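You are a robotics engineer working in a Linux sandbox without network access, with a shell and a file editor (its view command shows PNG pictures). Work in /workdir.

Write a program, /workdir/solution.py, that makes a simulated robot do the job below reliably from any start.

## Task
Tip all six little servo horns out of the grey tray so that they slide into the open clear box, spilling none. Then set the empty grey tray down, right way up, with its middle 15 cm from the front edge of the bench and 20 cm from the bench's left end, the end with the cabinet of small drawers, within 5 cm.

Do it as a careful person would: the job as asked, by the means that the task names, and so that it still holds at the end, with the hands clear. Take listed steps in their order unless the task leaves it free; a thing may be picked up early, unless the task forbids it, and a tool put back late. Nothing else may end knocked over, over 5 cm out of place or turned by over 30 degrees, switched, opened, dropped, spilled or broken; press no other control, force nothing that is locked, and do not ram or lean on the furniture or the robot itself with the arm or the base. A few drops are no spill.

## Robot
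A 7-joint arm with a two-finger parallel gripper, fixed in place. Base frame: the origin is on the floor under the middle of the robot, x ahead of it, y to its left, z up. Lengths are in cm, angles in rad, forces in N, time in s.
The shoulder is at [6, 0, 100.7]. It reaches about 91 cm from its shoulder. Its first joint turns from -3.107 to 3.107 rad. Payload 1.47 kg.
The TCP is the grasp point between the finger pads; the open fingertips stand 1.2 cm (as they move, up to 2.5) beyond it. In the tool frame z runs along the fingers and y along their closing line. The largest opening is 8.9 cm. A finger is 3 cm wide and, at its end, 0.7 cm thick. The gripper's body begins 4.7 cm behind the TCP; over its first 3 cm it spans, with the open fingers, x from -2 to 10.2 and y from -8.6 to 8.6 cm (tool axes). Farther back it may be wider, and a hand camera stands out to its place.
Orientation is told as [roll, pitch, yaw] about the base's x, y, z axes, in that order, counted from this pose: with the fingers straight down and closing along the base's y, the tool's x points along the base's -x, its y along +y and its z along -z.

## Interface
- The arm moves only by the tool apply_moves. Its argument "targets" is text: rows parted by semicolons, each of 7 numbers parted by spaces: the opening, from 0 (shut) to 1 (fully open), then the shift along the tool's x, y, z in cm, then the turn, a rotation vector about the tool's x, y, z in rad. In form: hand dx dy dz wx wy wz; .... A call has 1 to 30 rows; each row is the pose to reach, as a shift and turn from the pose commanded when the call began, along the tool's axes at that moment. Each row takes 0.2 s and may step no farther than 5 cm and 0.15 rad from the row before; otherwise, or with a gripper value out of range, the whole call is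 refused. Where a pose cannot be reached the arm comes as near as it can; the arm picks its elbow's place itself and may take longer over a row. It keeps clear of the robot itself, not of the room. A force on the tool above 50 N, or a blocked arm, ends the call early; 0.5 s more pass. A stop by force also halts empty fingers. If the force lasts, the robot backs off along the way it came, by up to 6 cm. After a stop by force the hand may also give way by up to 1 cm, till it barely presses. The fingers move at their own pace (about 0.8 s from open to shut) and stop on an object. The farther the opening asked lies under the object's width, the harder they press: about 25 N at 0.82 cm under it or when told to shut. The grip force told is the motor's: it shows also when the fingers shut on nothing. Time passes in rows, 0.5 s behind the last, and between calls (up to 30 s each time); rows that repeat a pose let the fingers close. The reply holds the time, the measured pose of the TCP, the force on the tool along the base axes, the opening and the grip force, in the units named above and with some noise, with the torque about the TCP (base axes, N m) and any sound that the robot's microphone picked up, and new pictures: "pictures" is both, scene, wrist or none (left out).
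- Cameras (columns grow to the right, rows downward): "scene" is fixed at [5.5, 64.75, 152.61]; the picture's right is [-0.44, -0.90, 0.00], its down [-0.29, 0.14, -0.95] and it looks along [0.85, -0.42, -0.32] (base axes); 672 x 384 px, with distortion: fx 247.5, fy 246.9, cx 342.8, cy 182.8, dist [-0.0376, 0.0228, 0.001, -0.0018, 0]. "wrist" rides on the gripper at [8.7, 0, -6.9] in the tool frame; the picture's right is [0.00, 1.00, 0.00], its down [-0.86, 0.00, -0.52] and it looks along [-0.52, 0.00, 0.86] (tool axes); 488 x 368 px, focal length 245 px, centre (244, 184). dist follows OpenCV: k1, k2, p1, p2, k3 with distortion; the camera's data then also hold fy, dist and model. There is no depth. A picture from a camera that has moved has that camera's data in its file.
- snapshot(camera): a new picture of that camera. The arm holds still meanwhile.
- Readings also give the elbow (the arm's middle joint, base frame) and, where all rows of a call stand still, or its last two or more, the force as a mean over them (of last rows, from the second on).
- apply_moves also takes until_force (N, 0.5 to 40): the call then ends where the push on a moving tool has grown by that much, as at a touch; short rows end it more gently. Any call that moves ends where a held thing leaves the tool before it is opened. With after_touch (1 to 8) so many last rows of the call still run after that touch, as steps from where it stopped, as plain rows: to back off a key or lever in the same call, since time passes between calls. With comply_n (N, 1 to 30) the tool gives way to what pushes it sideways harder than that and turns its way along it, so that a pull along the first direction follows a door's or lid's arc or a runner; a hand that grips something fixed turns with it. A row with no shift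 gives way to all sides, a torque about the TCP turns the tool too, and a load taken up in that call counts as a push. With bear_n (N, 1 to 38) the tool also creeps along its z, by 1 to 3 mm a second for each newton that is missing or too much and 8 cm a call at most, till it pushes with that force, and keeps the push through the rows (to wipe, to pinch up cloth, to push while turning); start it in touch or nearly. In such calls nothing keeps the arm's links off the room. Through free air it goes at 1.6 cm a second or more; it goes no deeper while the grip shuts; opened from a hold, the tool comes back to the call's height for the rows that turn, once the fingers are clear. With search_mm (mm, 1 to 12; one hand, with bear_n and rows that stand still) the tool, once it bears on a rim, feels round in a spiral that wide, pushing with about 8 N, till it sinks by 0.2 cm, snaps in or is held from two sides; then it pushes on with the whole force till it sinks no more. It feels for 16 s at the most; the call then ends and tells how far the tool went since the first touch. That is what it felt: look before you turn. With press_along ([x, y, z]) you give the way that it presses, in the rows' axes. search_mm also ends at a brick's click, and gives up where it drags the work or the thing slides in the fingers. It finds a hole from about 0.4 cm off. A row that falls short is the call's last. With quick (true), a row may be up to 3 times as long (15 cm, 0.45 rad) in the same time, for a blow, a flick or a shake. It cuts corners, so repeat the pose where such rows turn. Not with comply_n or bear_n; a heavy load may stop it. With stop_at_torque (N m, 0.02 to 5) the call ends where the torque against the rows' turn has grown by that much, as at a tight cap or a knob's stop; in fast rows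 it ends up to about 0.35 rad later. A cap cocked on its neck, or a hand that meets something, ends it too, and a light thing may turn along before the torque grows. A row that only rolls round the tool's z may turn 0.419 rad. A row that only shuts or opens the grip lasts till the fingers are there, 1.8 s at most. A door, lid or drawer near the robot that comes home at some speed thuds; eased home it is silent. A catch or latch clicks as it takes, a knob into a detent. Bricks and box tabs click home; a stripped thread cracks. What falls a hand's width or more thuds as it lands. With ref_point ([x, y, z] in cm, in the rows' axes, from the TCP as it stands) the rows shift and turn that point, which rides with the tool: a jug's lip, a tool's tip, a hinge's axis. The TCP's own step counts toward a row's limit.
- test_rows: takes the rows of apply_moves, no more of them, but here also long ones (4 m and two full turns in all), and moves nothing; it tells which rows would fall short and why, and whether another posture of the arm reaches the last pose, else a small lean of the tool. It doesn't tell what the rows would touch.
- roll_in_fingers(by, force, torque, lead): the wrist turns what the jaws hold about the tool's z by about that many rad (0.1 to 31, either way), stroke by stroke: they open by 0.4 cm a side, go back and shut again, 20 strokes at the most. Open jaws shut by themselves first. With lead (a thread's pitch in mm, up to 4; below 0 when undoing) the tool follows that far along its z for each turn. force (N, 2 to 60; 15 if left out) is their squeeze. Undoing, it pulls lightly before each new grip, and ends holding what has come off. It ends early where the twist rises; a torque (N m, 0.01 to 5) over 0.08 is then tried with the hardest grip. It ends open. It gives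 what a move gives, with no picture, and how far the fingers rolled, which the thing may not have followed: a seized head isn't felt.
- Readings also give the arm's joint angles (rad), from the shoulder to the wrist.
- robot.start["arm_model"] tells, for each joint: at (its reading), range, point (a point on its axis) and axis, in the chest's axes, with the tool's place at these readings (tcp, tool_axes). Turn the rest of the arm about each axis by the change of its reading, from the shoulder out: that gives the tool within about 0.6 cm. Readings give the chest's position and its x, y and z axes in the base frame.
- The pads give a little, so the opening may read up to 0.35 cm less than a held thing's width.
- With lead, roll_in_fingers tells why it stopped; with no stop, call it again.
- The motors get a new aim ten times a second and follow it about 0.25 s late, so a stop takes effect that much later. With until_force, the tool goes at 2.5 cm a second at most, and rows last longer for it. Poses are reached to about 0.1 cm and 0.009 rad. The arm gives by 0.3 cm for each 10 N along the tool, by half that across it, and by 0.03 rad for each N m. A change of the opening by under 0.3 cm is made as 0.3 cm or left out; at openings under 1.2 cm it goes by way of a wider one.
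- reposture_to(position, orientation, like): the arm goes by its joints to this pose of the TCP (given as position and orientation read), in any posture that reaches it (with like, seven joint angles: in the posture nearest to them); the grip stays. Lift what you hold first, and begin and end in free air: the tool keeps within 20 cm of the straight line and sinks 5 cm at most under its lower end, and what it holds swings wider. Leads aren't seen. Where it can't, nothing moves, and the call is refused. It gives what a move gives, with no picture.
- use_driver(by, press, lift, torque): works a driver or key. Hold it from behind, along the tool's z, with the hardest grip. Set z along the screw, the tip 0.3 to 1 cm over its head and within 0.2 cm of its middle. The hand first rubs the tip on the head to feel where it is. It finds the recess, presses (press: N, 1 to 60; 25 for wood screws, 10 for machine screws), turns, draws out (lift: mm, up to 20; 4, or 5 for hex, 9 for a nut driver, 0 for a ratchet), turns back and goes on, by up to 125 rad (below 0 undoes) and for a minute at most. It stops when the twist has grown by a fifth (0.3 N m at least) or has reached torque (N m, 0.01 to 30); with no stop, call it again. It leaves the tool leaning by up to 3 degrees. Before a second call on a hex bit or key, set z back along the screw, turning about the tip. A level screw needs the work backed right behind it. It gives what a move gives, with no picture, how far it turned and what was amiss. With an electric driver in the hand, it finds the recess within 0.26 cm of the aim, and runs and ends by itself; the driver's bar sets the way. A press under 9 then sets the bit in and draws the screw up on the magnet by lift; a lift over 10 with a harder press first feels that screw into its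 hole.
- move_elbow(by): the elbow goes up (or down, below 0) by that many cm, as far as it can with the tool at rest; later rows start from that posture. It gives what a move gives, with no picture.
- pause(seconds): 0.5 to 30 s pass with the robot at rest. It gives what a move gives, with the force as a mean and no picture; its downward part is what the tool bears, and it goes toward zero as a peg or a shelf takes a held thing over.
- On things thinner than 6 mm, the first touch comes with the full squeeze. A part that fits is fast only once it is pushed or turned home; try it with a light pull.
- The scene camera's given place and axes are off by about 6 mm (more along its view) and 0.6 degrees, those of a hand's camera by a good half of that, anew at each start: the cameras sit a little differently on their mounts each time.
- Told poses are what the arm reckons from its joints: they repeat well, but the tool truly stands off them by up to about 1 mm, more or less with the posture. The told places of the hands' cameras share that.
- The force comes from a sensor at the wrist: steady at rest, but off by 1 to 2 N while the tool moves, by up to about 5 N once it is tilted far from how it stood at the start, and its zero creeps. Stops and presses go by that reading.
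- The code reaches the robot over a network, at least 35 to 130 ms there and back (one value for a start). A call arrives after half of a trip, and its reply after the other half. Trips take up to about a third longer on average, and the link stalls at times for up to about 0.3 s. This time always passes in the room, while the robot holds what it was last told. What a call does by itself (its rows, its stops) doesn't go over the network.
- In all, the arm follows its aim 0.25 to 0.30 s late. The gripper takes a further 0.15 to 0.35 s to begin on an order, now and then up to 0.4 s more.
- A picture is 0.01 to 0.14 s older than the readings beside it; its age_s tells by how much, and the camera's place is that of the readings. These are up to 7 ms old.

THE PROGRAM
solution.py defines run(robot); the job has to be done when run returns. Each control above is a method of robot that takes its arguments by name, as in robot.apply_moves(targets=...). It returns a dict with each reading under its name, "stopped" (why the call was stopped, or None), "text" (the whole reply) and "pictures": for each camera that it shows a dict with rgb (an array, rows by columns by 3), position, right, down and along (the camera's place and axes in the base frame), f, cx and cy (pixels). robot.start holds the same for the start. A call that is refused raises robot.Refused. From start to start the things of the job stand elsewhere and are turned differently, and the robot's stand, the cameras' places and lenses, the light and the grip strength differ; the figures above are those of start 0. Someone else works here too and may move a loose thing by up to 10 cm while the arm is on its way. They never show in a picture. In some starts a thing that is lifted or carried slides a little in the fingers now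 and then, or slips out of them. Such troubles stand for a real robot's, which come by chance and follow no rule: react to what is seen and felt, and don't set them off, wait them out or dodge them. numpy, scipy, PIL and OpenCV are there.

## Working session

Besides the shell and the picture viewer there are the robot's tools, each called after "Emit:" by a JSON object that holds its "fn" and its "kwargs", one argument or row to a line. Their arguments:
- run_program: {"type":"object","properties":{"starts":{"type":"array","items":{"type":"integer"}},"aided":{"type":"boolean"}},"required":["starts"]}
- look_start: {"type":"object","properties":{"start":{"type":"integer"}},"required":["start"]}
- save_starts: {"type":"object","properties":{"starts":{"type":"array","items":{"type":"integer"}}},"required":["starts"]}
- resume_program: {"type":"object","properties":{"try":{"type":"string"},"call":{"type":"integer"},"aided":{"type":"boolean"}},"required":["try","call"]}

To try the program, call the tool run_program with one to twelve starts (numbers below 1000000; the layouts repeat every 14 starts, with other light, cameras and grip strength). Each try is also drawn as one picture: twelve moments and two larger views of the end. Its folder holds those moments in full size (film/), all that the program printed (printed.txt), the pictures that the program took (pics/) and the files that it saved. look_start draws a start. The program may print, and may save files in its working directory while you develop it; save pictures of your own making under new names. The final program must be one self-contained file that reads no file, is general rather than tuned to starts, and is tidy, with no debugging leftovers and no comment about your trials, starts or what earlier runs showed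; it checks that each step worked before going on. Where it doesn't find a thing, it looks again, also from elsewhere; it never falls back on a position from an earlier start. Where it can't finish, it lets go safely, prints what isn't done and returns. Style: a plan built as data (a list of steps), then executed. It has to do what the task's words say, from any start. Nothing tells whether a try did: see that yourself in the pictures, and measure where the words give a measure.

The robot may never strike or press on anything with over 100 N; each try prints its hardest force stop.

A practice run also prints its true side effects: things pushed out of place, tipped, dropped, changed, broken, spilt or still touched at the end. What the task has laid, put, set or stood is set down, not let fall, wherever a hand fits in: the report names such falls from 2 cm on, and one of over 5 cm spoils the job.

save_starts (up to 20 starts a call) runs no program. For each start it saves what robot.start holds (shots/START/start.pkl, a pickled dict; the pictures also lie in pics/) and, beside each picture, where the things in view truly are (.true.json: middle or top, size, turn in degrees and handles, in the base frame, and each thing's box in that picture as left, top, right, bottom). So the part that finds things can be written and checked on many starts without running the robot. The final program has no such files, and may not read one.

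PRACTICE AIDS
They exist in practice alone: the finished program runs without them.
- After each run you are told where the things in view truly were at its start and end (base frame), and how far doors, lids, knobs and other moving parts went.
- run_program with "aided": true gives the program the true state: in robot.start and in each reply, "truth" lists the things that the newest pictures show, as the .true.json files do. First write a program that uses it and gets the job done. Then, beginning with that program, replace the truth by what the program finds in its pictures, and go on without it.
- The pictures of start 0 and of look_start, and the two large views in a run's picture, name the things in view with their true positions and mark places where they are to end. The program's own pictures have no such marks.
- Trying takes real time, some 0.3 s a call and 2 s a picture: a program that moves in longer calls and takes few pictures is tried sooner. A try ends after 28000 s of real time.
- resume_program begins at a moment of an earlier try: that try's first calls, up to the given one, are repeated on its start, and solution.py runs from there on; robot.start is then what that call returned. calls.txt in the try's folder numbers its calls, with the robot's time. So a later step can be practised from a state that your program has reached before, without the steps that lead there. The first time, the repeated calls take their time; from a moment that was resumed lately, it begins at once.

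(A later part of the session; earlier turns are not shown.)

```bash
cd /workdir; ls; cat build.sh; wc -l src/*.py; cat src/00_head.py src/10_geometry.py
```

```text
a.png
b.png
build.sh
inhand.py
kin.py
log.txt
pics
rep.py
runs
s0.png
sheet.py
shots
solution.py
src
src_v1
start0
t_box.py
t_box2.py
t_col.py
t_hand.py
t_horn.py
t_horn2.py
t_horn3.py
t_horn4.py
t_plan.py
t_plan2.py
t_score.py
t_search.py
t_search2.py
t_stress.py
t_vis.py
tools_m.py
verify.py
w0.png
w1.png
cd /workdir
python3 - "$@" <<'P'
import sys,glob
parts=[open(f).read().strip('\n') for f in sorted(glob.glob('src/[0-9]*.py'))]
s='\n\n\n'.join(parts)+'\n'
if len(sys.argv)>1: s+=open('src/x_debug.py').read()
open('solution.py','w').write(s)
P
python3 -c "import solution"
   35 src/00_head.py
  124 src/10_geometry.py
  275 src/20_vision.py
  217 src/30_planning.py
   96 src/40_arm.py
  252 src/50_job.py
   65 src/x_aided.py
   57 src/x_debug.py
 1121 total
"""Tip the servo horns from the grey tray into the clear box, then put the tray in its place.

Lengths are in cm and angles in rad. The frame of the tray and of the box has its origin in the
middle of the underside, x along the long side and z up.
"""
import itertools
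from collections import namedtuple

import cv2
import numpy as np
from scipy import ndimage
from scipy.spatial.transform import Rotation

X, Y, Z = np.eye(3)
DEGREE = np.pi / 180

# The job and its things.
GOAL_FROM_FRONT, GOAL_FROM_LEFT = 15.0, 20.0
TRAY = (15.0, 10.0, 2.2)
TRAY_WALL = 0.4
BOX = (16.2, 9.0, 6.1)

# The hand, in tool axes.
FINGERS_DOWN = np.diag([-1.0, 1.0, -1.0])
FINGER_CORNER = np.array([-1.5, 0.0, 2.5])
FINGERS_OUTLINE = [[1.7, side * y, z] for side in (1, -1)  # as the camera sees them when nearly shut
                   for y, z in [(1.9, 2.9), (2.6, -0.3), (3.2, -2.2), (6.5, -4.0), (9.0, -5.5)][::side]]
CAMERA_PLACE = np.array([8.7, 0.0, -6.9])
SIGHT_LEAN = 0.285   # between the fingers and a line of sight that passes well clear of them
HAND_BALLS = np.array([  # x, y, z and radius of the balls that enclose it behind the fingers
    [0, 2.2, -2.5, 2.0], [0, -2.2, -2.5, 2.0], [0, 4.0, -6.5, 2.3], [0, -4.0, -6.5, 2.3],
    [0, 0, -8, 3.8], [0, 2, -12, 4.2], [0, -2, -12, 4.2], [0, 0, -17, 4.8], [0, 0, -22, 5.0],
    [-4.5, 0, -10.5, 2.8], [6, 0, -10.5, 1.5], [9.3, 0, -7.9, 2.2]])
LINK_RADIUS = 5.5

# ---------------------------------------------------------------- geometry

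def turn(axis, angle):
    """Rotations (..., 3, 3) about one axis, by an angle or an array of angles."""
    x, y, z = axis
    k = np.array([[0, -z, y], [z, 0, -x], [-y, x, 0]], float)
    angle = np.asarray(angle, float)[..., None, None]
    return np.eye(3) + np.sin(angle) * k + (1 - np.cos(angle)) * (k @ k)


def frame(rotation, origin):
    """Poses (..., 4, 4) from rotations and origins."""
    origin = np.asarray(origin, float)
    pose = np.zeros(np.broadcast_shapes(rotation.shape[:-2], origin.shape[:-1]) + (4, 4))
    pose[..., :3, :3] = rotation
    pose[..., :3, 3] = origin
    pose[..., 3, 3] = 1
    return pose


def carried(pose, points):
    """Points (n, 3) given in a frame, in the axes that the frame's pose is given in."""
    return np.asarray(points, float) @ np.swapaxes(pose[..., :3, :3], -1, -2) + pose[..., None, :3, 3]


def shifted(pose, by):
    return frame(pose[..., :3, :3], pose[..., :3, 3] + by)


def standing(x, y, z, yaw):
    return frame(turn(Z, yaw), [x, y, z])


def yaw_of(pose):
    return np.arctan2(pose[1, 0], pose[0, 0])


def wrapped(angle, period=2 * np.pi):
    return (angle + period / 2) % period - period / 2


def rotvec(rotation):
    flat = Rotation.from_matrix(rotation.reshape(-1, 3, 3)).as_rotvec()
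    return flat.reshape(rotation.shape[:-1])


def apart(a, b):
    """Distance and angle between two poses."""
    return (np.linalg.norm(b[:3, 3] - a[:3, 3]),
            np.linalg.norm(rotvec(a[:3, :3].T @ b[:3, :3])))


def between(a, b, count):
    """The count poses that lead evenly from a (left out) to b."""
    part = np.arange(1, count + 1)[:, None] / count
    spin = Rotation.from_rotvec(part * rotvec(a[:3, :3].T @ b[:3, :3])).as_matrix()
    return frame(a[:3, :3] @ spin, a[:3, 3] + part * (b[:3, 3] - a[:3, 3]))


def block_corners(size):
    return np.array(list(itertools.product((-0.5, 0.5), (-0.5, 0.5), (0, 1)))) * size


def gap_to_block(points, pose, size):
    """Distance of points from a block that stands on the origin of pose; below 0 inside."""
    local = (points - pose[:3, 3]) @ pose[:3, :3] - [0, 0, size[2] / 2]
    out = np.abs(local) - np.array(size) / 2
    return np.linalg.norm(np.maximum(out, 0), axis=-1) + np.minimum(out.max(axis=-1), 0)


class Kinematics:
    """Foretells the arm's joints along many tool paths at once."""

    def __init__(self, start):
        model = start["arm_model"]
        chest = frame(np.array(start["chest axes"]).T, start["chest position"])
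        self.at = np.array(model["at"])
        self.limits = np.array(model["range"])
        self.points = carried(chest, model["point"])
        axes = np.array(model["axis"]) @ chest[:3, :3].T
        self.axes = axes / np.linalg.norm(axes, axis=1, keepdims=True)
        self.tool = chest @ frame(np.array(model["tool_axes"]).T, model["tcp"])
        bent = np.tile(self.at, (100, 1))
        bent[:, 3] = np.linspace(*self.limits[3], 100)
        self.span = np.linalg.norm(self.forward(bent)[1][:, 5] - self.points[0], axis=1).max()

    def forward(self, joints):
        """Tool poses (n, 4, 4), joint places and joint axes (n, 7, 3) for joints (n, 7)."""
        pose = np.tile(np.eye(4), (len(joints), 1, 1))
        places, axes = [], []
        for point, axis, angle in zip(self.points, self.axes, (joints - self.at).T):
            places.append(pose[:, :3, :3] @ point + pose[:, :3, 3])
            axes.append(pose[:, :3, :3] @ axis)
            spin = turn(axis, angle)
            pose = pose @ frame(spin, point - spin @ point)
        return pose @ self.tool, np.stack(places, 1), np.stack(axes, 1)

    def follow(self, joints, paths):
        """Joints, joint places and misses (cm) along paths (n, m, 4, 4), by least joint motion."""
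        lever = 30.0
        joints = np.broadcast_to(joints, (len(paths), 7)).copy()
        pose, places, axes = self.forward(joints)
        trace = []
        for aim in np.swapaxes(paths, 0, 1):
            for _ in range(3):
                spin = np.cross(pose[:, :3, :3], aim[:, :3, :3], axis=1).sum(axis=2) / 2
                error = np.hstack([aim[:, :3, 3] - pose[:, :3, 3], lever * spin])
                effect = np.concatenate([np.cross(axes, pose[:, None, :3, 3] - places), lever * axes], 2)
                gram = np.swapaxes(effect, 1, 2) @ effect + 0.5 * np.eye(6)
                change = (effect @ np.linalg.solve(gram, error[..., None]))[..., 0]
                joints = np.clip(joints + np.clip(change, -0.4, 0.4), *self.limits.T)
                pose, places, axes = self.forward(joints)
            trace.append((joints, places, np.linalg.norm(error, axis=1)))
        return [np.stack(column, 1) for column in zip(*trace)]

    def relaxed(self, pose):
        """Joints for a tool pose with the elbow up and the hand's camera outward; None if out of reach."""
        ahead, left, _ = pose[:3, 3] - self.points[0]
        seed = np.array([[np.arctan2(left, ahead), 0.2, 0, 1.7, 0, 1.0, 0]])
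        angles, _, misses = self.follow(seed, between(self.forward(seed)[0][0], pose, 16)[None])
        room = np.minimum(angles[0, -1] - self.limits[:, 0], self.limits[:, 1] - angles[0, -1]).min()
        wrist = self.forward(angles[:, -1])[1][0, 5]
        slack = self.span - np.linalg.norm(wrist - self.points[0])
        return angles[0, -1] if misses[0, -1] < 0.1 and room > 0.1 and slack > 0.8 else None
```

```bash
cd /workdir; cat src/20_vision.py
```

```text
# ---------------------------------------------------------------- vision

Kind = namedtuple("Kind", "name size rounding taper blue spread")   # blue: how much bluer than the wood
TRAY_KIND = Kind("grey tray", TRAY, 0.7, 0.0, 0.35, 0.17)
BOX_KIND = Kind("clear box", BOX, 2.4, 0.8, 0.16, 0.13)
Sighting = namedtuple("Sighting", "pose score")
SURE = 0.6    # the score from which a thing counts as seen
DARK = -0.7   # the log brightness under which a thing counts as black


class View:
    """A picture of the hand's camera, as maps of log blueness and log brightness."""

    def __init__(self, picture, tool, mount_error=np.zeros(3)):
        axes = np.column_stack([picture[name] for name in ("right", "down", "along")])
        self.camera = frame(axes, picture["position"] + tool[:3, :3] @ mount_error)
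        self.tool = tool
        self.focal = picture["f"]
        self.centre = np.array([picture["cx"], picture["cy"]]) - 0.5
        rgb = cv2.GaussianBlur(picture["rgb"].astype(np.float32), (0, 0), 1.0) + 8
        self.blue = np.log(rgb[..., 2] / rgb[..., 0])
        self.light = np.log(rgb.mean(axis=2) / np.median(rgb))
        self.hide(self.pixels(carried(tool, FINGERS_OUTLINE)))

    def hide(self, polygon):
        hidden = cv2.fillPoly(np.zeros(self.blue.shape, np.uint8), [polygon.astype(np.int32)], 1) > 0
        self.blue[hidden] = self.light[hidden] = np.nan

    def hide_thing(self, pose, size, margin):
        corners = block_corners(np.add(size, 2 * margin)) - margin * Z
        self.hide(cv2.convexHull(self.pixels(carried(pose, corners)).astype(np.int32)))

    def pixels(self, points):
        local = (points - self.camera[:3, 3]) @ self.camera[:3, :3]
        return self.centre + self.focal * local[..., :2] / np.maximum(local[..., 2:], 1e-3)

    def at(self, channel, points):
        """The values of a map at points of the room; nan where these aren't seen."""
        place = self.pixels(points)
        return ndimage.map_coordinates(channel, [place[..., 1], place[..., 0]], order=1, cval=np.nan)


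def grid(*ranges):
    return np.stack(np.meshgrid(*ranges, indexing="ij"), axis=-1)


def level_grid(middle, half_x, half_y, step):
    return middle + grid(np.arange(-half_x, half_x, step), np.arange(-half_y, half_y, step), [0.0])[:, :, 0]


def outline(kind, spacing):
    """Points round a thing's rim, at height 0, and their outward normals."""
    half = np.array(kind.size[:2]) / 2 - kind.rounding
    points, normals = [], []
    for quarter in range(4):
        spin = turn(Z, quarter * np.pi / 2)
        out, along = half[quarter % 2], half[1 - quarter % 2]
        for across in np.linspace(-along, along, int(2 * along / spacing) + 2):
            points.append(spin @ [out, across, 0])
            normals.append(spin @ X)
        points.append(spin @ [out, along, 0])
        normals.append(spin @ turn(Z, np.pi / 4) @ X)
    return np.array(points) + kind.rounding * np.array(normals), np.array(normals)


def mean_seen(values, least):
    """The mean along the last axis; a share of at least least counts, seen or not."""
    seen = np.isfinite(values).sum(axis=-1)
    return np.nansum(values, axis=-1) / np.maximum(seen, least * values.shape[-1])


def silhouette_score(view, wood, kind, poses, band, least=0.7):
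    """From 0 to 1: how well a thing at these poses stands out from the wood, band cm to each side."""
    rim, normals = outline(kind, max(2.5 * band, 0.6))
    top, foot = rim + kind.size[2] * Z, rim - kind.taper * normals
    eye = carried(np.linalg.inv(poses), [view.camera[:3, 3]])
    facing = ((eye - top) * (normals - kind.taper / kind.size[2] * Z)).sum(axis=-1, keepdims=True) > 0
    edge = np.where(facing, foot, top)
    inside, outside = (view.at(view.blue, carried(poses, edge + way * band * normals)) - wood for way in (-1, 1))
    outside[outside > 0.45] = np.nan   # an edge before something blue tells nothing
    likeness = np.exp(-((inside - kind.blue) / kind.spread) ** 4)
    floor = carried(poses, 0.6 * foot[::2])
    unlike = (view.at(view.light, floor) < DARK) | (np.abs(view.at(view.blue, floor) - wood - kind.blue) > kind.spread)
    return (mean_seen(likeness * np.tanh(1.5 * (inside - outside) / kind.blue), least)
            * np.minimum(1.3 * (1 - unlike.mean(axis=-1)), 1))


def climb(score, values, steps, halvings):
    """Climb to the nearest top of score(values (n, k)); gives the values and their score."""
    values, steps = np.array(values, float), np.array(steps, float)
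    moves = np.array(list(itertools.product(*[(0, -1, 1) if step else (0,) for step in steps])))
    for _ in range(60):
        scores = score(values + moves * steps)
        best = scores.argmax()
        values = values + moves[best] * steps
        if best == 0:
            if not halvings:
                break
            halvings, steps = halvings - 1, steps / 2
    return values, scores[best]


def upright(values):
    return frame(turn(Z, values[..., 3]), values[..., :3])


def refine(view, wood, kind, pose, free_height=False, least=0.7):
    """Fit an upright thing to the picture, from a pose within a cm or two of it."""
    values = np.r_[pose[:3, 3], yaw_of(pose)]
    finest = 1.8 * np.linalg.norm(view.camera[:3, 3] - values[:3]) / view.focal
    scores = []
    for band, halvings in ((1.0, 0), (0.6, 1), (finest, 3)):
        steps = band * np.array([0.5, 0.5, free_height, 0.07])
        values, score = climb(lambda v: silhouette_score(view, wood, kind, upright(v), band, least),
                              values, steps, halvings)
        scores.append(score)
    return Sighting(upright(values), scores[1])


def shows_at(view, wood, kind, pose):
    """Whether the visible part of a mostly hidden thing's outline fits a pose."""
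    offsets = grid([-0.3, 0, 0.3], [-0.3, 0, 0.3], [0.0], [-0.03, 0, 0.03]).reshape(-1, 4)
    poses = upright(np.r_[pose[:3, 3], yaw_of(pose)] + offsets)
    return silhouette_score(view, wood, kind, poses, 0.4, least=0.15).max() > SURE


def search(view, wood, kind, middle, half_x, half_y):
    """The best match for an upright thing within a level rectangle."""
    values = grid(np.arange(-half_x, half_x + 1, 1.5), np.arange(-half_y, half_y + 1, 1.5), [0.0],
                  np.arange(0, 180, 15) * DEGREE).reshape(-1, 4) + np.r_[middle, 0]
    scores = np.concatenate([silhouette_score(view, wood, kind, upright(part), 1.2)
                             for part in np.array_split(values, len(values) // 4000 + 1)])
    sightings = []
    for _ in range(4):
        best = values[scores.argmax()]
        sightings.append(refine(view, wood, kind, upright(best)))
        scores[(np.linalg.norm(values[:, :2] - best[:2], axis=1) < 3)
               & (np.abs(wrapped(values[:, 3] - best[3], np.pi)) < 0.5)] = -1
    return max(sightings, key=lambda sighting: sighting.score)


def wood_blueness(view):
    """The bench top is the least blue of the large surfaces."""
    seen = view.blue[np.isfinite(view.blue)]
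    return float(np.median(seen[seen < np.percentile(seen, 12) + 0.06]))


def bench_height(views, wood):
    """The height at which two pictures of the bench's grain agree best, and how well they do."""
    middle = (views[0].camera[:3, 3] + views[1].camera[:3, 3]) / 2

    def agreement(height):
        points = level_grid(np.r_[middle[:2] + [10, 0], height], 25, 35, 0.3)
        grains, bare = [], True
        for view in views:
            light = view.at(view.light, points)
            bare = bare & ndimage.binary_erosion(view.at(view.blue, points) < wood + 0.08, iterations=4)
            light = np.nan_to_num(light)
            grains.append(np.clip(light - ndimage.gaussian_filter(light, 2), -0.03, 0.03))
        return np.corrcoef(grains[0][bare], grains[1][bare])[0, 1] if bare.sum() > 2000 else 0.0

    heights = np.arange(middle[2] - 75, middle[2] - 30, 0.5)
    scores = np.array([agreement(height) for height in heights])
    return heights[scores.argmax()], scores.max()


def edge_line(along, across):
    """Slope and offset of the line that most points lie on, and how many they are."""
    offsets = across - np.linspace(-0.4, 0.4, 81)[:, None] * along
    near = (np.abs(offsets[:, None, :] - offsets[:, ::5, None]) < 0.6).reshape(-1, len(along))
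    near = near[near.sum(axis=1).argmax()]
    return (*np.polyfit(along[near], across[near], 1), near.sum())


def bench_frame(view, wood, height):
    """The bench's frame: at its front left top corner, x to the back. None unless both edges show."""
    step = 0.4
    points = level_grid(np.r_[view.camera[:2, 3], height], 45, 60, step)
    blue = view.at(view.blue, points) - wood
    parts, count = ndimage.label(ndimage.binary_opening(blue < 0.085, iterations=2))
    if not count:
        return None
    top = parts == 1 + np.bincount(parts.ravel())[1:].argmax()
    seen = np.isfinite(blue)
    rows, columns = top.argmax(axis=0), top.shape[1] - 1 - top[:, ::-1].argmax(axis=1)
    front = [points[r, c] for c, r in enumerate(rows) if r > 3 and seen[r - 4, c]]
    left = [points[r, c] for r, c in enumerate(columns) if c + 4 < top.shape[1] and seen[r, c + 4]]
    if min(len(front), len(left)) < 15 / step:
        return None
    front, left = np.array(front), np.array(left)
    lean, ahead, on_front = edge_line(front[:, 1], front[:, 0])
    skew, aside, on_left = edge_line(left[:, 0], left[:, 1])
    if min(on_front, on_left) < 15 / step or abs(lean + skew) > 0.08:
        return None
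    corner = np.linalg.solve([[1, -lean], [-skew, 1]], [ahead, aside])
    return standing(*corner, height, -np.arctan(lean))


def rim_score(view, poses, band):
    """From 0 to 1: how well the tray's pale rim shows at these poses, before any background."""
    rim, normals = outline(TRAY_KIND, max(2.5 * band, 0.4))
    rim = rim + TRAY[2] * Z

    def step(channel, inner, outer):
        return (view.at(channel, carried(poses, rim + inner * normals))
                - view.at(channel, carried(poses, rim + outer * normals)))

    outer_edge = np.hypot(step(view.blue, -band, band) / 0.15, step(view.light, -band, band) / 0.5)
    inner_edge = step(view.light, min(band - TRAY_WALL, -TRAY_WALL / 2), -TRAY_WALL - band) / 0.2
    return mean_seen(0.7 * np.tanh(outer_edge) + 0.3 * np.tanh(inner_edge), least=0.5)


def find_in_hand(view, grip):
    """The tray's pose in the fingers, which let it slide and turn only in the plane of their pads."""
    pinch = carried(grip, [FINGER_CORNER])[0] + Z
    expected = view.tool @ np.linalg.inv(grip)

    def poses(values):
        spin = turn(Y, values[..., 3]) @ turn(X, values[..., 4])
        return expected @ frame(spin, pinch + values[..., :3] - spin @ pinch)

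    values = grid(np.arange(-1.8, 1.9, 0.3), [0.0], np.arange(-1.8, 1.0, 0.3),
                  np.arange(-36, 37, 3) * DEGREE, [0.0]).reshape(-1, 5)
    scores = rim_score(view, poses(values), 0.3)
    fits = []
    for guess in values[np.argsort(-scores)[:6]]:
        guess, _ = climb(lambda v: rim_score(view, poses(v), 0.2), guess, [0.1, 0.1, 0.1, 0.02, 0], 0)
        fits.append(climb(lambda v: rim_score(view, poses(v), 0.12), guess, [0.06, 0.06, 0.06, 0.01, 0], 1))
    best, score = max(fits, key=lambda fit: fit[1])
    return Sighting(poses(best), score)


def horn_spots(view, pose, kind):
    """Points (n, 3) on the floor of a tray or box, one a square mm, at which a black or white horn shows."""
    half = np.array(kind.size[:2]) / 2 - kind.taper - TRAY_WALL
    points = level_grid(0.6 * Z, *(half - 0.15), 0.1)
    light, blue = (view.at(channel, carried(pose, points)) for channel in (view.light, view.blue))
    seen = np.isfinite(light)
    if kind is TRAY_KIND:   # its walls hide some of the floor
        eye = carried(np.linalg.inv(pose), [view.camera[:3, 3]])[0]
        at_rim = points + (eye - points) * (TRAY[2] - 0.6) / (eye[2] - 0.6)
        seen &= np.all(np.abs(at_rim[..., :2]) < half - 0.25, axis=-1)
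    if not seen.any():
        return points[seen]
    light = light[tuple(ndimage.distance_transform_edt(~seen, return_distances=False, return_indices=True))]
    above_floor = light - ndimage.median_filter(light, 25, mode="nearest")
    spots = (above_floor < -0.5) | ((above_floor > 0.12) & (blue < np.median(blue[seen]) - 0.05))
    parts, _ = ndimage.label(spots & seen)
    return points[(parts > 0) & (np.bincount(parts.ravel()) >= 25)[parts]]


class Clutter:
    """Where on the bench there is something other than bare wood and the known things."""
    STEP = 0.5

    def __init__(self, views, wood, bench, known):
        self.bench = bench
        local = grid(np.arange(0, 60, self.STEP), -np.arange(0, 120, self.STEP), [0.0])[:, :, 0]
        points = carried(bench, local)
        bare = (local[..., 0] < 2) | (local[..., 1] > -2)
        for view in views:
            blue, light = view.at(view.blue, points) - wood, view.at(view.light, points)
            plain = np.abs(blue) < 0.09
            glare = (np.abs(blue - 0.1) < 0.15) & (light > np.median(light[plain]) + 0.15)
            bare |= plain | glare
        for pose, size in known:
            bare |= gap_to_block(points, pose, size) < 3
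        self.gaps = self.STEP * ndimage.distance_transform_edt(~ndimage.binary_opening(~bare))

    def gap(self, points):
        """The level distance of points from the nearest clutter."""
        cells = ((points - self.bench[:3, 3]) @ self.bench[:3, :2]) * [1, -1] / self.STEP
        within = np.clip(cells, 0, np.array(self.gaps.shape) - 1).astype(int)
        return np.hypot(self.gaps[within[..., 0], within[..., 1]],
                        self.STEP * np.linalg.norm(np.minimum(cells, 0), axis=-1))
```

```bash
cd /workdir; cat src/30_planning.py src/40_arm.py
```

```text
# ---------------------------------------------------------------- planning

CLUTTER_HEIGHT = 6.5         # allowed for whatever else stands near the bench's front
LOW, HIGH = 3.0, BOX[2] + 2.5   # of the carried tray's underside: over bare bench, and over the box
HOVER = 9.0                  # of the hand over its grip, for a last look
FALL_LINE = 30 * DEGREE      # between the tray's long side and the way that the horns slide
LIP_BACK = 1.5               # of the lip, behind the box's middle
TILTS = np.array([10, 50, 85, 122]) * DEGREE   # arrived, horns gathered, aimed, emptied
LIP_GAPS = np.array([2.5, 2.0, 0.9, 0.7])      # between the tray's lowest corner and the box's rim
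LEANS = np.array([45, 35, 55]) * DEGREE        # of the hand at the tray's wall, the best first
UNFIT = 1000.0               # the cost of a path that lacks the least room

Site = namedtuple("Site", "bench clutter box")
Pickup = namedtuple("Pickup", "cost tray grip")


def grip_on_wall(side, lean, along):
    """The tool's pose in the tray's frame: it pinches a long wall and leans back from the lip."""
    rotation = turn(Y, -lean) @ turn(Z, np.pi) @ FINGERS_DOWN
    corner = np.array([along, side * (TRAY[1] - TRAY_WALL) / 2, TRAY_WALL + 0.1])
    return frame(rotation, corner - rotation @ FINGER_CORNER)


def side_of(grip):
    return np.sign(grip[1, 3])


def depth_of(grip):
    """How far the fingers reach down the wall."""
    return TRAY[2] - carried(grip, [FINGER_CORNER])[0, 2]


def place_on_wall(side, horns):
    """The cost and the place of a pinch near the tray's balance point, clear of the horns."""
    places = np.arange(-3, 2.1, 0.25)
    near_wall = horns[side * horns[:, 1] > TRAY[1] / 2 - TRAY_WALL - 1.6]
    costs = 0.3 * np.abs(places) + 3 * (np.abs(near_wall[:, 0] - places[:, None]) < 0.8).any(axis=1)
    return costs.min(), places[costs.argmin()]


def lip_of(side):
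    """The corner that the horns leave by, across from the grip."""
    return np.array([TRAY[0] / 2 - 0.2, -side * (TRAY[1] / 2 - 0.2), TRAY[2]])


def tipped(side, states):
    """Tray poses for states (..., 5): the lip's x and y, the tray's least z, heading and tilt."""
    rotation = turn(Z, states[..., 3]) @ turn(Y, states[..., 4]) @ turn(Z, side * FALL_LINE)
    lip = states[..., :3] + TRAY[2] * np.maximum(np.cos(states[..., 4:]), 0) * Z
    return frame(rotation, lip - rotation @ lip_of(side))


def state_of(side, tray):
    axes = tray[:3, :3] @ turn(Z, -side * FALL_LINE)
    heading, tilt = np.arctan2(-axes[0, 1], axes[1, 1]), np.arctan2(-axes[2, 0], axes[2, 2])
    return np.r_[carried(tray, [lip_of(side)])[0] - TRAY[2] * max(np.cos(tilt), 0) * Z, heading, tilt]


def legs_of(side, states, counts):
    """The legs of a way through states (..., k, 5), as counts[i] tray poses on leg i."""
    legs = []
    for i, count in enumerate(counts):
        part = np.arange(1, count + 1)[:, None] / count
        legs.append(tipped(side, states[..., i, None, :] * (1 - part) + states[..., i + 1, None, :] * part))
    return legs


def on_bench(site, points):
    """Points in the bench's frame."""
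    return (points - site.bench[:3, 3]) @ site.bench[:3, :3]


def clutter_room(site, points):
    above = np.maximum(points[..., 2] - site.bench[2, 3] - CLUTTER_HEIGHT, 0)
    return np.hypot(site.clutter.gap(points), above)


def tray_room(site, trays):
    """The gap between trays (..., 4, 4) and the box or the clutter, whichever is nearer."""
    floor = grid(np.linspace(-0.5, 0.5, 7), np.linspace(-0.5, 0.5, 5), [0.0]).reshape(-1, 3) * TRAY
    points = carried(trays, np.vstack([floor, block_corners(TRAY)]))
    return np.minimum(gap_to_block(points, site.box, BOX), clutter_room(site, points)).min(axis=-1)


def edge_cost(site, trays, margin):
    """Grows as the tray's middle comes nearer than margin to the bench's edges."""
    behind, left, _ = np.moveaxis(on_bench(site, trays[..., :3, 3]), -1, 0)
    return np.maximum(margin - np.minimum(behind, -left), 0)


def shortfall(room, least, ample):
    """A cost for each row of rooms: 0 if all are ample, growing as one shrinks, UNFIT below the least."""
    room = room.reshape(len(room), -1).min(axis=1)
    return 5 * np.maximum((ample - room) / (ample - least), 0) ** 2 + UNFIT * (room < least)


def strain(kinematics, joints, paths, site):
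    """The cost of each tool path (n, m, 4, 4) in reach and clearance, and the joints at its end."""
    angles, places, misses = kinematics.follow(joints, paths)
    shoulder, elbow, wrist, flange = kinematics.points[0], places[:, :, 3], places[:, :, 5], places[:, :, 6]
    links = np.stack([wrist, flange, (elbow + 3 * wrist) / 4, (elbow + wrist) / 2], axis=2)
    balls = np.concatenate([carried(paths, HAND_BALLS[:, :3]), links], axis=2)
    radii = np.r_[HAND_BALLS[:, 3], [LINK_RADIUS] * links.shape[2]]
    behind, _, height = np.moveaxis(on_bench(site, balls), -1, 0)
    limits = kinematics.limits
    rooms = (  # each with the least and with an ample amount of it
        (np.hypot(np.minimum(behind, 0), np.maximum(height, 0)) - radii, 1.5, 4.5),
        (clutter_room(site, balls) - radii, 0.0, 2.0),
        (gap_to_block(balls, site.box, BOX) - radii, 0.7, 3.0),
        (np.linalg.norm(balls[:, :, :-2, :2] - shoulder[:2], axis=-1), 17.0, 22.0),
        (np.minimum(angles - limits[:, 0], limits[:, 1] - angles), 0.08, 0.45),
        (kinematics.span - np.linalg.norm(wrist - shoulder, axis=-1), 0.3, 3.0),
        (-np.abs(np.diff(angles, axis=1)), -0.6, -0.25),
        (-misses, -0.3, -0.1))
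    return sum(shortfall(*room) for room in rooms), angles[:, -1]


def lift_path(tray, site):
    """Tray poses: just off the bench, then away from its edge and from the box."""
    shifts = np.array([[x, y, 1.5] for x in (0, -2, 2, 4, 6) for y in (0, -2, 2)])
    choices = shifted(tray, shifts)
    costs = (2 * np.maximum(2.5 - tray_room(site, choices), 0) + edge_cost(site, choices, 11)
             + 0.2 * np.linalg.norm(shifts[:, :2], axis=1))
    return choices[[0, costs.argmin()]]


def heading_choices(heading, box):
    """Headings (n, 4) for a pour across the box that begins from this one, and the cost of each."""
    choices, costs = [], []
    across = yaw_of(box) + np.pi / 2
    for first in heading + np.arange(-120, 121, 30) * DEGREE:
        nearest = first + wrapped(across - first, np.pi)
        for half_turns, skew, early in itertools.product((-1, 0, 1), (-30, -15, 0, 15, 30), (0.3, 0.65, 1)):
            last = nearest + half_turns * np.pi + skew * DEGREE
            if abs(last - first) < 170 * DEGREE:
                choices.append([first, first + early * (last - first), last, last])
                costs.append((skew / 15) ** 2 + 0.2 * abs(first - heading)
                             + (0.9 - 0.4 * early) * abs(last - first))
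    return np.array(choices), np.array(costs)


def plan_pour(kinematics, joints, grip, tray, site):
    """The cost and the legs of the best pour: rise, bring, and one leg to each further one of TILTS."""
    side, box = side_of(grip), site.box
    now = state_of(side, tray)
    risen = np.r_[now[:2], site.bench[2, 3] + HIGH, now[3], 0]
    headings, costs = heading_choices(now[3], box)
    last = headings[:, -1:]
    columns = (box[0, 3] - LIP_BACK * np.cos(last), box[1, 3] - LIP_BACK * np.sin(last),
               box[2, 3] + BOX[2] + LIP_GAPS, headings, TILTS)
    states = np.concatenate([np.broadcast_to([now, risen], (len(headings), 2, 5)),
                             np.stack(np.broadcast_arrays(*columns), axis=-1)], axis=1)
    paths = np.concatenate(legs_of(side, states, (2, 12, 12, 12, 6)), axis=1)
    costs += strain(kinematics, joints, paths @ grip, site)[0] + 0.4 * edge_cost(site, paths, 6).max(axis=1)
    return costs.min(), legs_of(side, states[costs.argmin()], (5, 10, 14, 10, 18))


def plan_placing(kinematics, joints, grip, tray, site, places, place_costs):
    """The cost and the legs of the best way to one of the places: rise, clear the box, arrive, sink."""
    side = side_of(grip)
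    now = state_of(side, tray)
    states, costs = [], []
    turns = np.arange(-160, 161, 20) * DEGREE
    shapes = [(LOW, 0.5), (HIGH, 0.6), (HIGH, 1.0)]   # the height of travel, and for how much of the way
    for (place, cost), angle, (height, share) in itertools.product(zip(places, place_costs), turns, shapes):
        heading = now[3] + angle
        end = np.r_[place + turn(Z, heading + side * FALL_LINE) @ lip_of(side) * [1, 1, 0], heading, 0]
        risen = np.r_[now[:2], max(now[2], place[2] + height), now[3], min(now[4], TILTS[1])]
        clear = risen + share * (end - risen)
        clear[2] = place[2] + height
        states.append([now, risen, clear, end + [0, 0, LOW, 0, 0], end])
        costs.append(cost + 0.5 * abs(angle) + 0.1 * height * share)
    states = np.array(states)
    paths = np.concatenate(legs_of(side, states, (3, 12, 8, 1)), axis=1)
    room = tray_room(site, paths)
    costs += (strain(kinematics, joints, paths @ grip, site)[0] + 0.4 * edge_cost(site, paths, 6).max(axis=1)
              + shortfall(room[:, 3:], 0.8, 2.0) + shortfall(room[:, -1], 1.0, 4.0))
    return costs.min(), legs_of(side, states[costs.argmin()], (3, 12, 8, 1))


def goal_of(bench):
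    return carried(bench, [[GOAL_FROM_FRONT, -GOAL_FROM_LEFT, 0]])[0]


def plan_to_goal(kinematics, joints, grip, tray, site):
    shifts = np.array([[0, 0, 0], [-2, 0, 0], [2, 0, 0], [0, 2, 0], [-1.4, 1.4, 0]])
    return plan_placing(kinematics, joints, grip, tray, site, goal_of(site.bench) + shifts,
                        np.linalg.norm(shifts, axis=1))


def plan_to_free_place(kinematics, joints, grip, tray, site):
    left = on_bench(site, tray[:3, 3])[1]
    places = grid([11.0, 17.0], np.minimum(left + np.arange(-16, 33, 8), -12), [0.0]).reshape(-1, 3)
    places = carried(site.bench, places)
    return plan_placing(kinematics, joints, grip, tray, site, places,
                        0.3 * np.linalg.norm(places[:, :2] - tray[:2, 3], axis=1))


def plan_pickup(kinematics, tray, horns, site, plan_onward):
    """The grip with which the arm has most room for the lift and for what follows it, or None."""
    pickups = []
    for half_turns, side, lean in itertools.product((0, 1), (1, -1), LEANS):
        spin = turn(Z, half_turns * np.pi)
        pose = tray @ frame(spin, [0, 0, 0])
        cost, along = place_on_wall(side, horns @ spin)
        grip = grip_on_wall(side, lean, along)
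        hover = shifted(pose @ grip, HOVER * Z)
        joints = kinematics.relaxed(hover)
        if joints is None:
            continue
        lift = lift_path(pose, site)
        path = np.concatenate([between(hover, pose @ grip, 4), lift @ grip])
        more, ends = strain(kinematics, joints, path[None], site)
        if more[0] < UNFIT:
            cost += more[0] + plan_onward(kinematics, ends[0], grip, lift[-1], site)[0]
            pickups.append(Pickup(cost + abs(lean - LEANS[0]) / (10 * DEGREE), pose, grip))
    return min((pickup for pickup in pickups if pickup.cost < UNFIT), key=lambda p: p.cost, default=None)
# ---------------------------------------------------------------- the arm

READY = 0.17   # the opening that fits round the tray's wall


class Trouble(Exception):
    """A step did not work out."""


def evenly(start, waypoints, step, swing):
    """Poses through the waypoints that lie less than step cm and swing rad apart."""
    poses = []
    for last, waypoint in zip([start, *waypoints], waypoints):
        distance, angle = apart(last, waypoint)
        poses.extend(between(last, waypoint, int(max(distance / step, angle / swing)) + 1))
    return np.array(poses)


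class Arm:
    """Moves the tool through poses given in the base frame."""

    def __init__(self, robot):
        self.robot = robot
        self.kinematics = Kinematics(robot.start)
        self.reading = robot.start
        self.opening = 1.0
        self.mount_error = np.zeros(3)   # of the hand's camera, in tool axes

    @property
    def tool(self):
        spin = Rotation.from_euler("xyz", self.reading["orientation"]).as_matrix()
        return frame(spin @ FINGERS_DOWN, self.reading["position"])

    @property
    def joints(self):
        return np.array(self.reading["joint angles"])

    @property
    def pinching(self):
        return self.opening == 0 and self.reading["width"] > 0.1

    def send(self, poses, **options):
        """One call of rows; gives the reason if it was stopped."""
        steps = np.linalg.inv(self.tool) @ poses
        table = np.c_[np.full(len(steps), self.opening), steps[:, :3, 3], rotvec(steps[:, :3, :3])]
        rows = "; ".join(" ".join(f"{value:.4f}" for value in row) for row in table)
        try:
            self.reading = self.robot.apply_moves(targets=rows, **options)
        except self.robot.Refused as refusal:
            raise Trouble(f"a move was refused ({refusal})") from refusal
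        return self.reading["stopped"]

    def expect(self, pose, stopped):
        distance, angle = apart(self.tool, pose)
        if stopped or distance > 1.0 or angle > 0.06:
            raise Trouble(stopped or "the arm fell short of its aim")

    def drive(self, waypoints, step=3.0, swing=0.12):
        poses = evenly(self.tool, waypoints, step, swing)
        for batch in np.array_split(poses, -(-len(poses) // 22)):
            self.expect(batch[-1], self.send(evenly(self.tool, batch, 4.9, 0.145)))

    def feel_down(self, depth, step, force):
        """Sink by at most depth, step cm a row; True if something was touched."""
        poses = evenly(self.tool, [shifted(self.tool, -depth * Z)], step, 1.0)
        return any(self.send(batch, until_force=force) for batch in np.array_split(poses, -(-len(poses) // 30)))

    def set_opening(self, opening):
        self.opening = opening
        self.send(np.array([self.tool] * 2))

    def settle_at(self, pose):
        """Go through free air to a pose, in a relaxed posture; False if it is out of reach."""
        joints = self.kinematics.relaxed(pose)
        if joints is None:
            return False
        angles = Rotation.from_matrix(pose[:3, :3] @ FINGERS_DOWN).as_euler("xyz")
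        try:
            self.reading = self.robot.reposture_to(position=pose[:3, 3].tolist(), orientation=angles.tolist(),
                                                   like=joints.tolist())
        except self.robot.Refused:
            return False
        self.expect(pose, self.reading["stopped"])
        return True

    def view(self):
        return View(self.robot.snapshot(camera="wrist")["pictures"]["wrist"], self.tool, self.mount_error)

    def look_at(self, target, distance, yaw=0.0, slant=0.0):
        """A view that has the target clear of the fingers, or None; slant 0 is from straight above."""
        for lean in slant + np.arange(0, 0.7, 0.15):
            rotation = turn(Z, yaw) @ turn(Y, -lean - SIGHT_LEAN) @ turn(Z, np.pi) @ FINGERS_DOWN
            camera = target - distance * turn(Z, yaw) @ turn(Y, -lean) @ -Z
            if self.settle_at(frame(rotation, camera - rotation @ CAMERA_PLACE)):
                return self.view()
        return None
```

```bash
cd /workdir; cat src/50_job.py; cat src/x_debug.py
```

```text
# ---------------------------------------------------------------- the job

FIRM_DEPTH = 1.1   # with less of the wall between the fingers, the tray is put down and taken anew
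SURVEY_SPOTS = [(60, 8), (68, -14), (52, 25), (72, 20), (54, -35), (45, 0)]       # x, y of the places looked at
CLOSE_LOOKS = [(0.0, 0.0), (0.7, 0.35), (-0.7, 0.35), (0.0, 0.55), (0.0, -0.2)]   # yaw, slant
CALIBRATION_LOOKS = [(1.1, 0.0), (0.0, 0.4), (-1.1, 0.0), (0.0, -0.25)]


def same_place(a, b, within):
    return (np.linalg.norm(a[:3, 3] - b[:3, 3]) < within
            and abs(wrapped(yaw_of(a) - yaw_of(b), np.pi)) < within / 7)


class Job:
    """The steps of the job, and what they have found out so far."""

    def __init__(self, robot):
        self.arm = Arm(robot)
        self.surveys = []
        self.wood = self.bench = self.site = self.tray = None
        self.horns = None                    # the spots in the tray at which horns were last seen
        self.first_grip = self.grip = None   # the tool in the tray's frame: as taken, and now
        self.calibrated = self.box_doubted = self.box_filled = self.set_in_place = False

    # Looking.

    def survey_view(self, index):
        """The view from high over one of the survey spots, taken when first asked for."""
        while len(self.surveys) <= index:
            spot = np.r_[SURVEY_SPOTS[len(self.surveys)], self.arm.kinematics.points[0, 2] - 20]
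            view = self.arm.look_at(spot, 52)
            if view is None:
                raise Trouble("a place to look from is out of reach")
            self.surveys.append(view)
        return self.surveys[index]

    def find_bench(self):
        self.arm.set_opening(READY)
        self.surveys = []
        for index in range(1, len(SURVEY_SPOTS)):
            views = [self.survey_view(index - 1), self.survey_view(index)]
            self.wood = wood_blueness(views[0])
            height, agreement = bench_height(views, self.wood)
            found = [bench_frame(view, self.wood, height) for view in self.surveys] if agreement > 0.4 else []
            self.bench = next((bench for bench in found if bench is not None), None)
            if self.bench is not None:
                return
        raise Trouble("its front left corner does not show")

    def find(self, kind):
        """Search the bench for a thing; gives its pose and a close view of it."""
        middle = carried(self.bench, [[20, -55, 0]])[0]
        for first in range(0, len(SURVEY_SPOTS), 2):
            sightings = [search(self.survey_view(first + i), self.wood, kind, middle, 21, 54) for i in (0, 1)]
            for sighting in sorted(sightings, key=lambda sighting: -sighting.score):
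                found = sighting.score > 0.4 and self.find_near(kind, sighting.pose)
                if found:
                    return found
        raise Trouble(f"the {kind.name} is not seen standing on the bench")

    def find_near(self, kind, pose):
        """Look closely from several sides, till a thing shows well where it was last seen."""
        for yaw, slant in CLOSE_LOOKS:
            view = self.arm.look_at(pose[:3, 3], 26 + kind.size[2], yaw, slant)
            sighting = view and search(view, self.wood, kind, pose[:3, 3], 12, 12)
            if sighting and sighting.score > SURE:
                if same_place(sighting.pose, pose, 3.0):
                    return sighting.pose, view
                pose = sighting.pose
        return None

    def calibrate_camera(self):
        """Views of the tray from several sides tell how the camera sits and how high the bench is."""
        tray, _ = self.find(TRAY_KIND)
        equations, places = [np.hstack([np.zeros((3, 3)), 0.1 * np.eye(3)])], [np.zeros(3)]
        for yaw, slant in CALIBRATION_LOOKS:
            view = self.arm.look_at(tray[:3, 3], 26, yaw, slant)
            sighting = view and refine(view, self.wood, TRAY_KIND, tray, free_height=True)
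            if sighting and sighting.score > SURE:
                equations.append(np.hstack([np.eye(3), -view.tool[:3, :3]]))
                places.append(sighting.pose[:3, 3])
        if len(places) < 4:
            raise Trouble("the tray was lost from sight")
        equations, places = np.vstack(equations), np.concatenate(places)
        solution = np.linalg.lstsq(equations, places, rcond=None)[0]
        if np.abs(equations @ solution - places).max() > 0.4:
            raise Trouble("the views of the tray disagree")
        self.bench[2, 3], self.arm.mount_error, self.calibrated = solution[2], solution[3:], True

    def find_things(self):
        box, view = self.find(BOX_KIND)
        self.box_filled = len(horn_spots(view, box, BOX_KIND)) > 0
        self.box_doubted = self.box_doubted and same_place(box, self.site.box, 0.7)
        self.tray, view = self.find(TRAY_KIND)
        self.horns = horn_spots(view, self.tray, TRAY_KIND)
        self.set_in_place &= np.linalg.norm(self.tray[:3, 3] - goal_of(self.bench)) < 3.0
        clutter = Clutter(self.surveys, self.wood, self.bench, [(self.tray, TRAY), (box, BOX)])
        self.site = Site(self.bench, clutter, box)

    def check_tray_at(self, expected):
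        """The standing tray's pose as seen from where the hand is, if it hasn't been moved."""
        sighting = refine(self.arm.view(), self.wood, TRAY_KIND, expected, least=0.5)
        if sighting.score < 0.4 or not same_place(sighting.pose, expected, 1.0):
            raise Trouble("the tray is no longer where it was")
        return sighting.pose

    def check_box(self, view):
        """What shows of the box beside the held tray must lie where the box was measured."""
        view.hide_thing(self.tray, TRAY, 0.2)
        if not self.box_doubted and not shows_at(view, self.wood, BOX_KIND, self.site.box):
            self.box_doubted = True
            raise Trouble("the box does not show where it was")

    def check_result(self):
        self.surveys = []
        self.find_things()
        if len(self.horns) or not self.set_in_place:
            raise Trouble("the tray does not stand empty in its place")

    # Handling.

    def carry(self, trays, strict=True, **pace):
        """Lead the tray through poses, then measure anew how it sits in the fingers; gives the view."""
        self.arm.drive(np.asarray(trays) @ self.grip, **pace)
        view = self.arm.view()
        sighting = find_in_hand(view, self.first_grip)
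        if self.arm.pinching and sighting.score > 0.5:
            self.grip = np.linalg.inv(sighting.pose) @ view.tool
        elif strict or not self.arm.pinching:
            raise Trouble("the tray is not seen in the fingers")
        self.tray = view.tool @ np.linalg.inv(self.grip)
        if strict and depth_of(self.grip) < FIRM_DEPTH and self.tray[2, 2] > np.cos(40 * DEGREE):
            raise Trouble("the tray has slid in the fingers")
        return view

    def pick_up(self):
        arm = self.arm
        onward = plan_pour if len(self.horns) else plan_to_goal
        pickup = plan_pickup(arm.kinematics, self.tray, self.horns, self.site, onward)
        if pickup is None or not arm.settle_at(shifted(pickup.tray @ pickup.grip, HOVER * Z)):
            raise Trouble("no grip on the tray is within reach")
        tray = self.check_tray_at(pickup.tray)
        arm.drive([shifted(tray @ pickup.grip, 2.7 * Z)], step=2.0)
        tray = self.check_tray_at(tray)
        arm.drive([shifted(tray @ pickup.grip, 2.5 * Z)])
        if not arm.feel_down(1.7, step=0.3, force=3.0):
            arm.feel_down(1.4, step=0.08, force=2.0)
        if not FIRM_DEPTH + 0.2 < depth_of(np.linalg.inv(tray) @ arm.tool) < TRAY[2] + 0.1:
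            raise Trouble("the finger did not come down to the tray's floor")
        arm.drive([shifted(arm.tool, 0.08 * Z)])
        self.first_grip = self.grip = np.linalg.inv(tray) @ arm.tool
        self.set_in_place = False
        arm.set_opening(0)
        if not arm.pinching or arm.reading["width"] > 1.5 * TRAY_WALL:
            arm.set_opening(READY)
            raise Trouble("the fingers did not shut on the bare wall")
        self.carry(lift_path(tray, self.site), step=0.7)

    def pour(self):
        arm = self.arm
        cost, (rise, bring, gather, aim, empty) = plan_pour(arm.kinematics, arm.joints, self.grip,
                                                            self.tray, self.site)
        if cost >= UNFIT:
            raise Trouble("no pour is within reach with this grip")
        self.carry(rise)
        self.check_box(self.carry(bring))
        for leg in (*np.split(gather, 2), *np.split(aim, 2), empty):
            self.carry(leg)
        view = self.carry(np.concatenate([empty[-2::-2], aim[::-2], gather[-1:]]), swing=0.14)
        self.horns = horn_spots(view, self.tray, TRAY_KIND)
        if len(self.horns):
            raise Trouble("horns are left in the tray")

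    def set_down(self, plan, strict):
        """Stand the tray on the bench and let go; only if strict is a poor grip or path a trouble."""
        arm = self.arm
        self.tray = arm.tool @ np.linalg.inv(self.grip)
        cost, (rise, clear, arrive, sink) = plan(arm.kinematics, arm.joints, self.grip, self.tray, self.site)
        if strict and cost >= UNFIT:
            raise Trouble("the tray's place is out of reach with this grip")
        self.carry(np.concatenate([rise, clear]), strict)
        self.carry(arrive, strict=False)
        self.carry(shifted(sink, 1.3 * Z), strict=False)
        if not arm.feel_down(self.finger_height(), step=0.1, force=3.0):
            raise Trouble("the tray did not touch the bench")
        if (arm.tool @ np.linalg.inv(self.grip))[2, 3] > self.bench[2, 3] + 0.9:
            raise Trouble("the tray met something above the bench")
        self.let_go()

    def put_in_place(self):
        self.set_down(plan_to_goal, strict=True)
        self.set_in_place = True

    def finger_height(self):
        return carried(self.arm.tool, [FINGER_CORNER])[0, 2] - self.bench[2, 3]

    def let_go(self):
        self.arm.set_opening(READY)
        self.first_grip = self.grip = None
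        if self.bench is not None:
            self.arm.drive([shifted(self.arm.tool, np.clip(24 - self.finger_height(), 0, 12) * Z)], step=2.0)

    def make_safe(self):
        """After a trouble: stand the tray on the bench if it is still held, and take the hand away."""
        self.surveys = []
        for _ in range(2):
            if self.arm.pinching:
                attempt("put the tray aside", self.set_down, plan_to_free_place, False)
        if self.arm.pinching:
            self.arm.feel_down(self.finger_height(), step=0.2, force=4.0)
        self.let_go()

    def shortcomings(self):
        """What is not done, as far as the last pictures tell."""
        faults = {"the tray has not been emptied": self.horns is None or len(self.horns) > 0,
                  "no horns are seen in the box": not self.box_filled,
                  "the tray has not been set down in its place": not self.set_in_place}
        return [fault for fault, holds in faults.items() if holds]


def attempt(title, action, *arguments):
    """Do one thing; if it doesn't work out, say why and give False."""
    try:
        action(*arguments)
    except Trouble as trouble:
        print(f"Could not {title}: {trouble}.")
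        return False
    return True


Step = namedtuple("Step", "title action needed")
PLAN = [
    Step("find the bench", Job.find_bench, lambda job: job.bench is None),
    Step("calibrate the hand's camera", Job.calibrate_camera, lambda job: not job.calibrated),
    Step("find the box and the tray", Job.find_things, lambda job: True),
    Step("pick up the tray", Job.pick_up, lambda job: len(job.horns) or not job.set_in_place),
    Step("tip the horns into the box", Job.pour, lambda job: len(job.horns)),
    Step("set the tray down in its place", Job.put_in_place, lambda job: job.grip is not None),
    Step("confirm the result", Job.check_result, lambda job: True),
]
ROUNDS = 12   # after a trouble the plan begins again, leaving out the steps that are no longer needed


def run(robot):
    job = Job(robot)
    for _ in range(ROUNDS):
        if all(attempt(step.title, step.action, job) for step in PLAN if step.needed(job)):
            break
        attempt("take the hand away", job.make_safe)
    faults = job.shortcomings()
    print(f"Not done: {'; '.join(faults)}." if faults
          else "Done: the tray stands empty in its place, and horns lie in the box.")


# ---- development only
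import pickle as _pk, traceback as _tb
_LOG=[]; _f=open('log.txt','w'); _TAG=['']; _JOB=[None]
def _say(*a): print(*a,file=_f,flush=True)
np.set_printoptions(precision=2,suppress=True,linewidth=170)
_view=Arm.view
def _v(self):
    snap=self.robot.snapshot(camera="wrist"); v=View(snap['pictures']['wrist'],self.tool,self.mount_error); r={**self.reading,**snap}; self.truth=snap.get('truth',[])
    if not _LOG: _say('snapshot keys',list(snap))
    import sys
    fr=sys._getframe(1); names=[]
    while fr and len(names)<4:
        if not fr.f_code.co_name.startswith(('_','<')): names.append(fr.f_code.co_name)
        fr=fr.f_back
    j=_JOB[0]
    _LOG.append(dict(tag='<'.join(names),pic=r['pictures']['wrist'],truth=r.get('truth',[]),tool=self.tool,mount=self.mount_error.copy(),
        reading={a:b for a,b in r.items() if a not in('pictures','truth')},wood=j.wood,first_grip=j.first_grip,box=j.site.box if j.site else None,bench=None if j.bench is None else j.bench.copy()))
    return v
Arm.view=_v
def _tr(name):
    t=[t for t in getattr(_JOB[0].arm,'truth',[]) if t['name']==name]
    return t[0] if t else None
def _wrap(name,after):
    f=getattr(Job,name)
    def _g(self,*a,**k):
        _JOB[0]=self
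        try: r=f(self,*a,**k)
        except Trouble as e:
            if name=='carry' and 'slid' in str(e): _say(len(_LOG),name,'t',self.arm.reading['time_s'],_grip(self,None))
            _say(len(_LOG),name,'TROUBLE',e,'t',self.arm.reading['time_s'],'tcp',self.arm.tool[:3,3],'q',self.arm.joints); raise
        s=after(self,r)
        if s: _say(len(_LOG),name,'t',self.arm.reading['time_s'],s)
        return r
    setattr(Job,name,_g)
def _grip(j,r):
    t=_tr('horn tray'); c=carried(j.grip,[FINGER_CORNER])[0]
    s=f"corner {c} lean {np.arctan2(j.grip[0,2],-j.grip[2,2])/DEGREE:.0f} tilt {np.arccos(j.tray[2,2])/DEGREE:.0f} z {j.tray[2,3]:.1f} w {j.arm.reading['width']}"
    if t: s+=f" err {carried(j.tray,[[0,0,1.1]])[0]-t['centre']}"
    return s
def _find(j,r):
    return None if r is None else f"{r[0][:3,3]} {yaw_of(r[0])/DEGREE:.1f}"
_wrap('carry',_grip); _wrap('find_near',_find)
_wrap('find_bench',lambda j,r:f"bench {j.bench[:3,3]} {yaw_of(j.bench):.3f}")
_wrap('calibrate_camera',lambda j,r:f"z {j.bench[2,3]:.2f} mount {j.arm.mount_error}")
_wrap('find_things',lambda j,r:f"horns {len(j.horns)} box {j.box_filled}")
for _n in ('pick_up','set_down','check_result','make_safe','check_box'): _wrap(_n,lambda j,r:'ok')
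_wrap('pour',lambda j,r:f"left {len(j.horns)}")
PLAN=[s._replace(action=getattr(Job,s.action.__name__)) for s in PLAN]
_pp=plan_pickup
def plan_pickup(*a):
    r=_pp(*a); _say('   pickup',None if r is None else (round(float(r.cost),2),round(yaw_of(r.tray)/DEGREE),carried(r.grip,[FINGER_CORNER])[0],round(np.arctan2(r.grip[0,2],-r.grip[2,2])/DEGREE))); return r
_run=run
def run(robot):
    try: _run(robot)
    finally: _pk.dump(_LOG,open('out.pkl','wb'))
```

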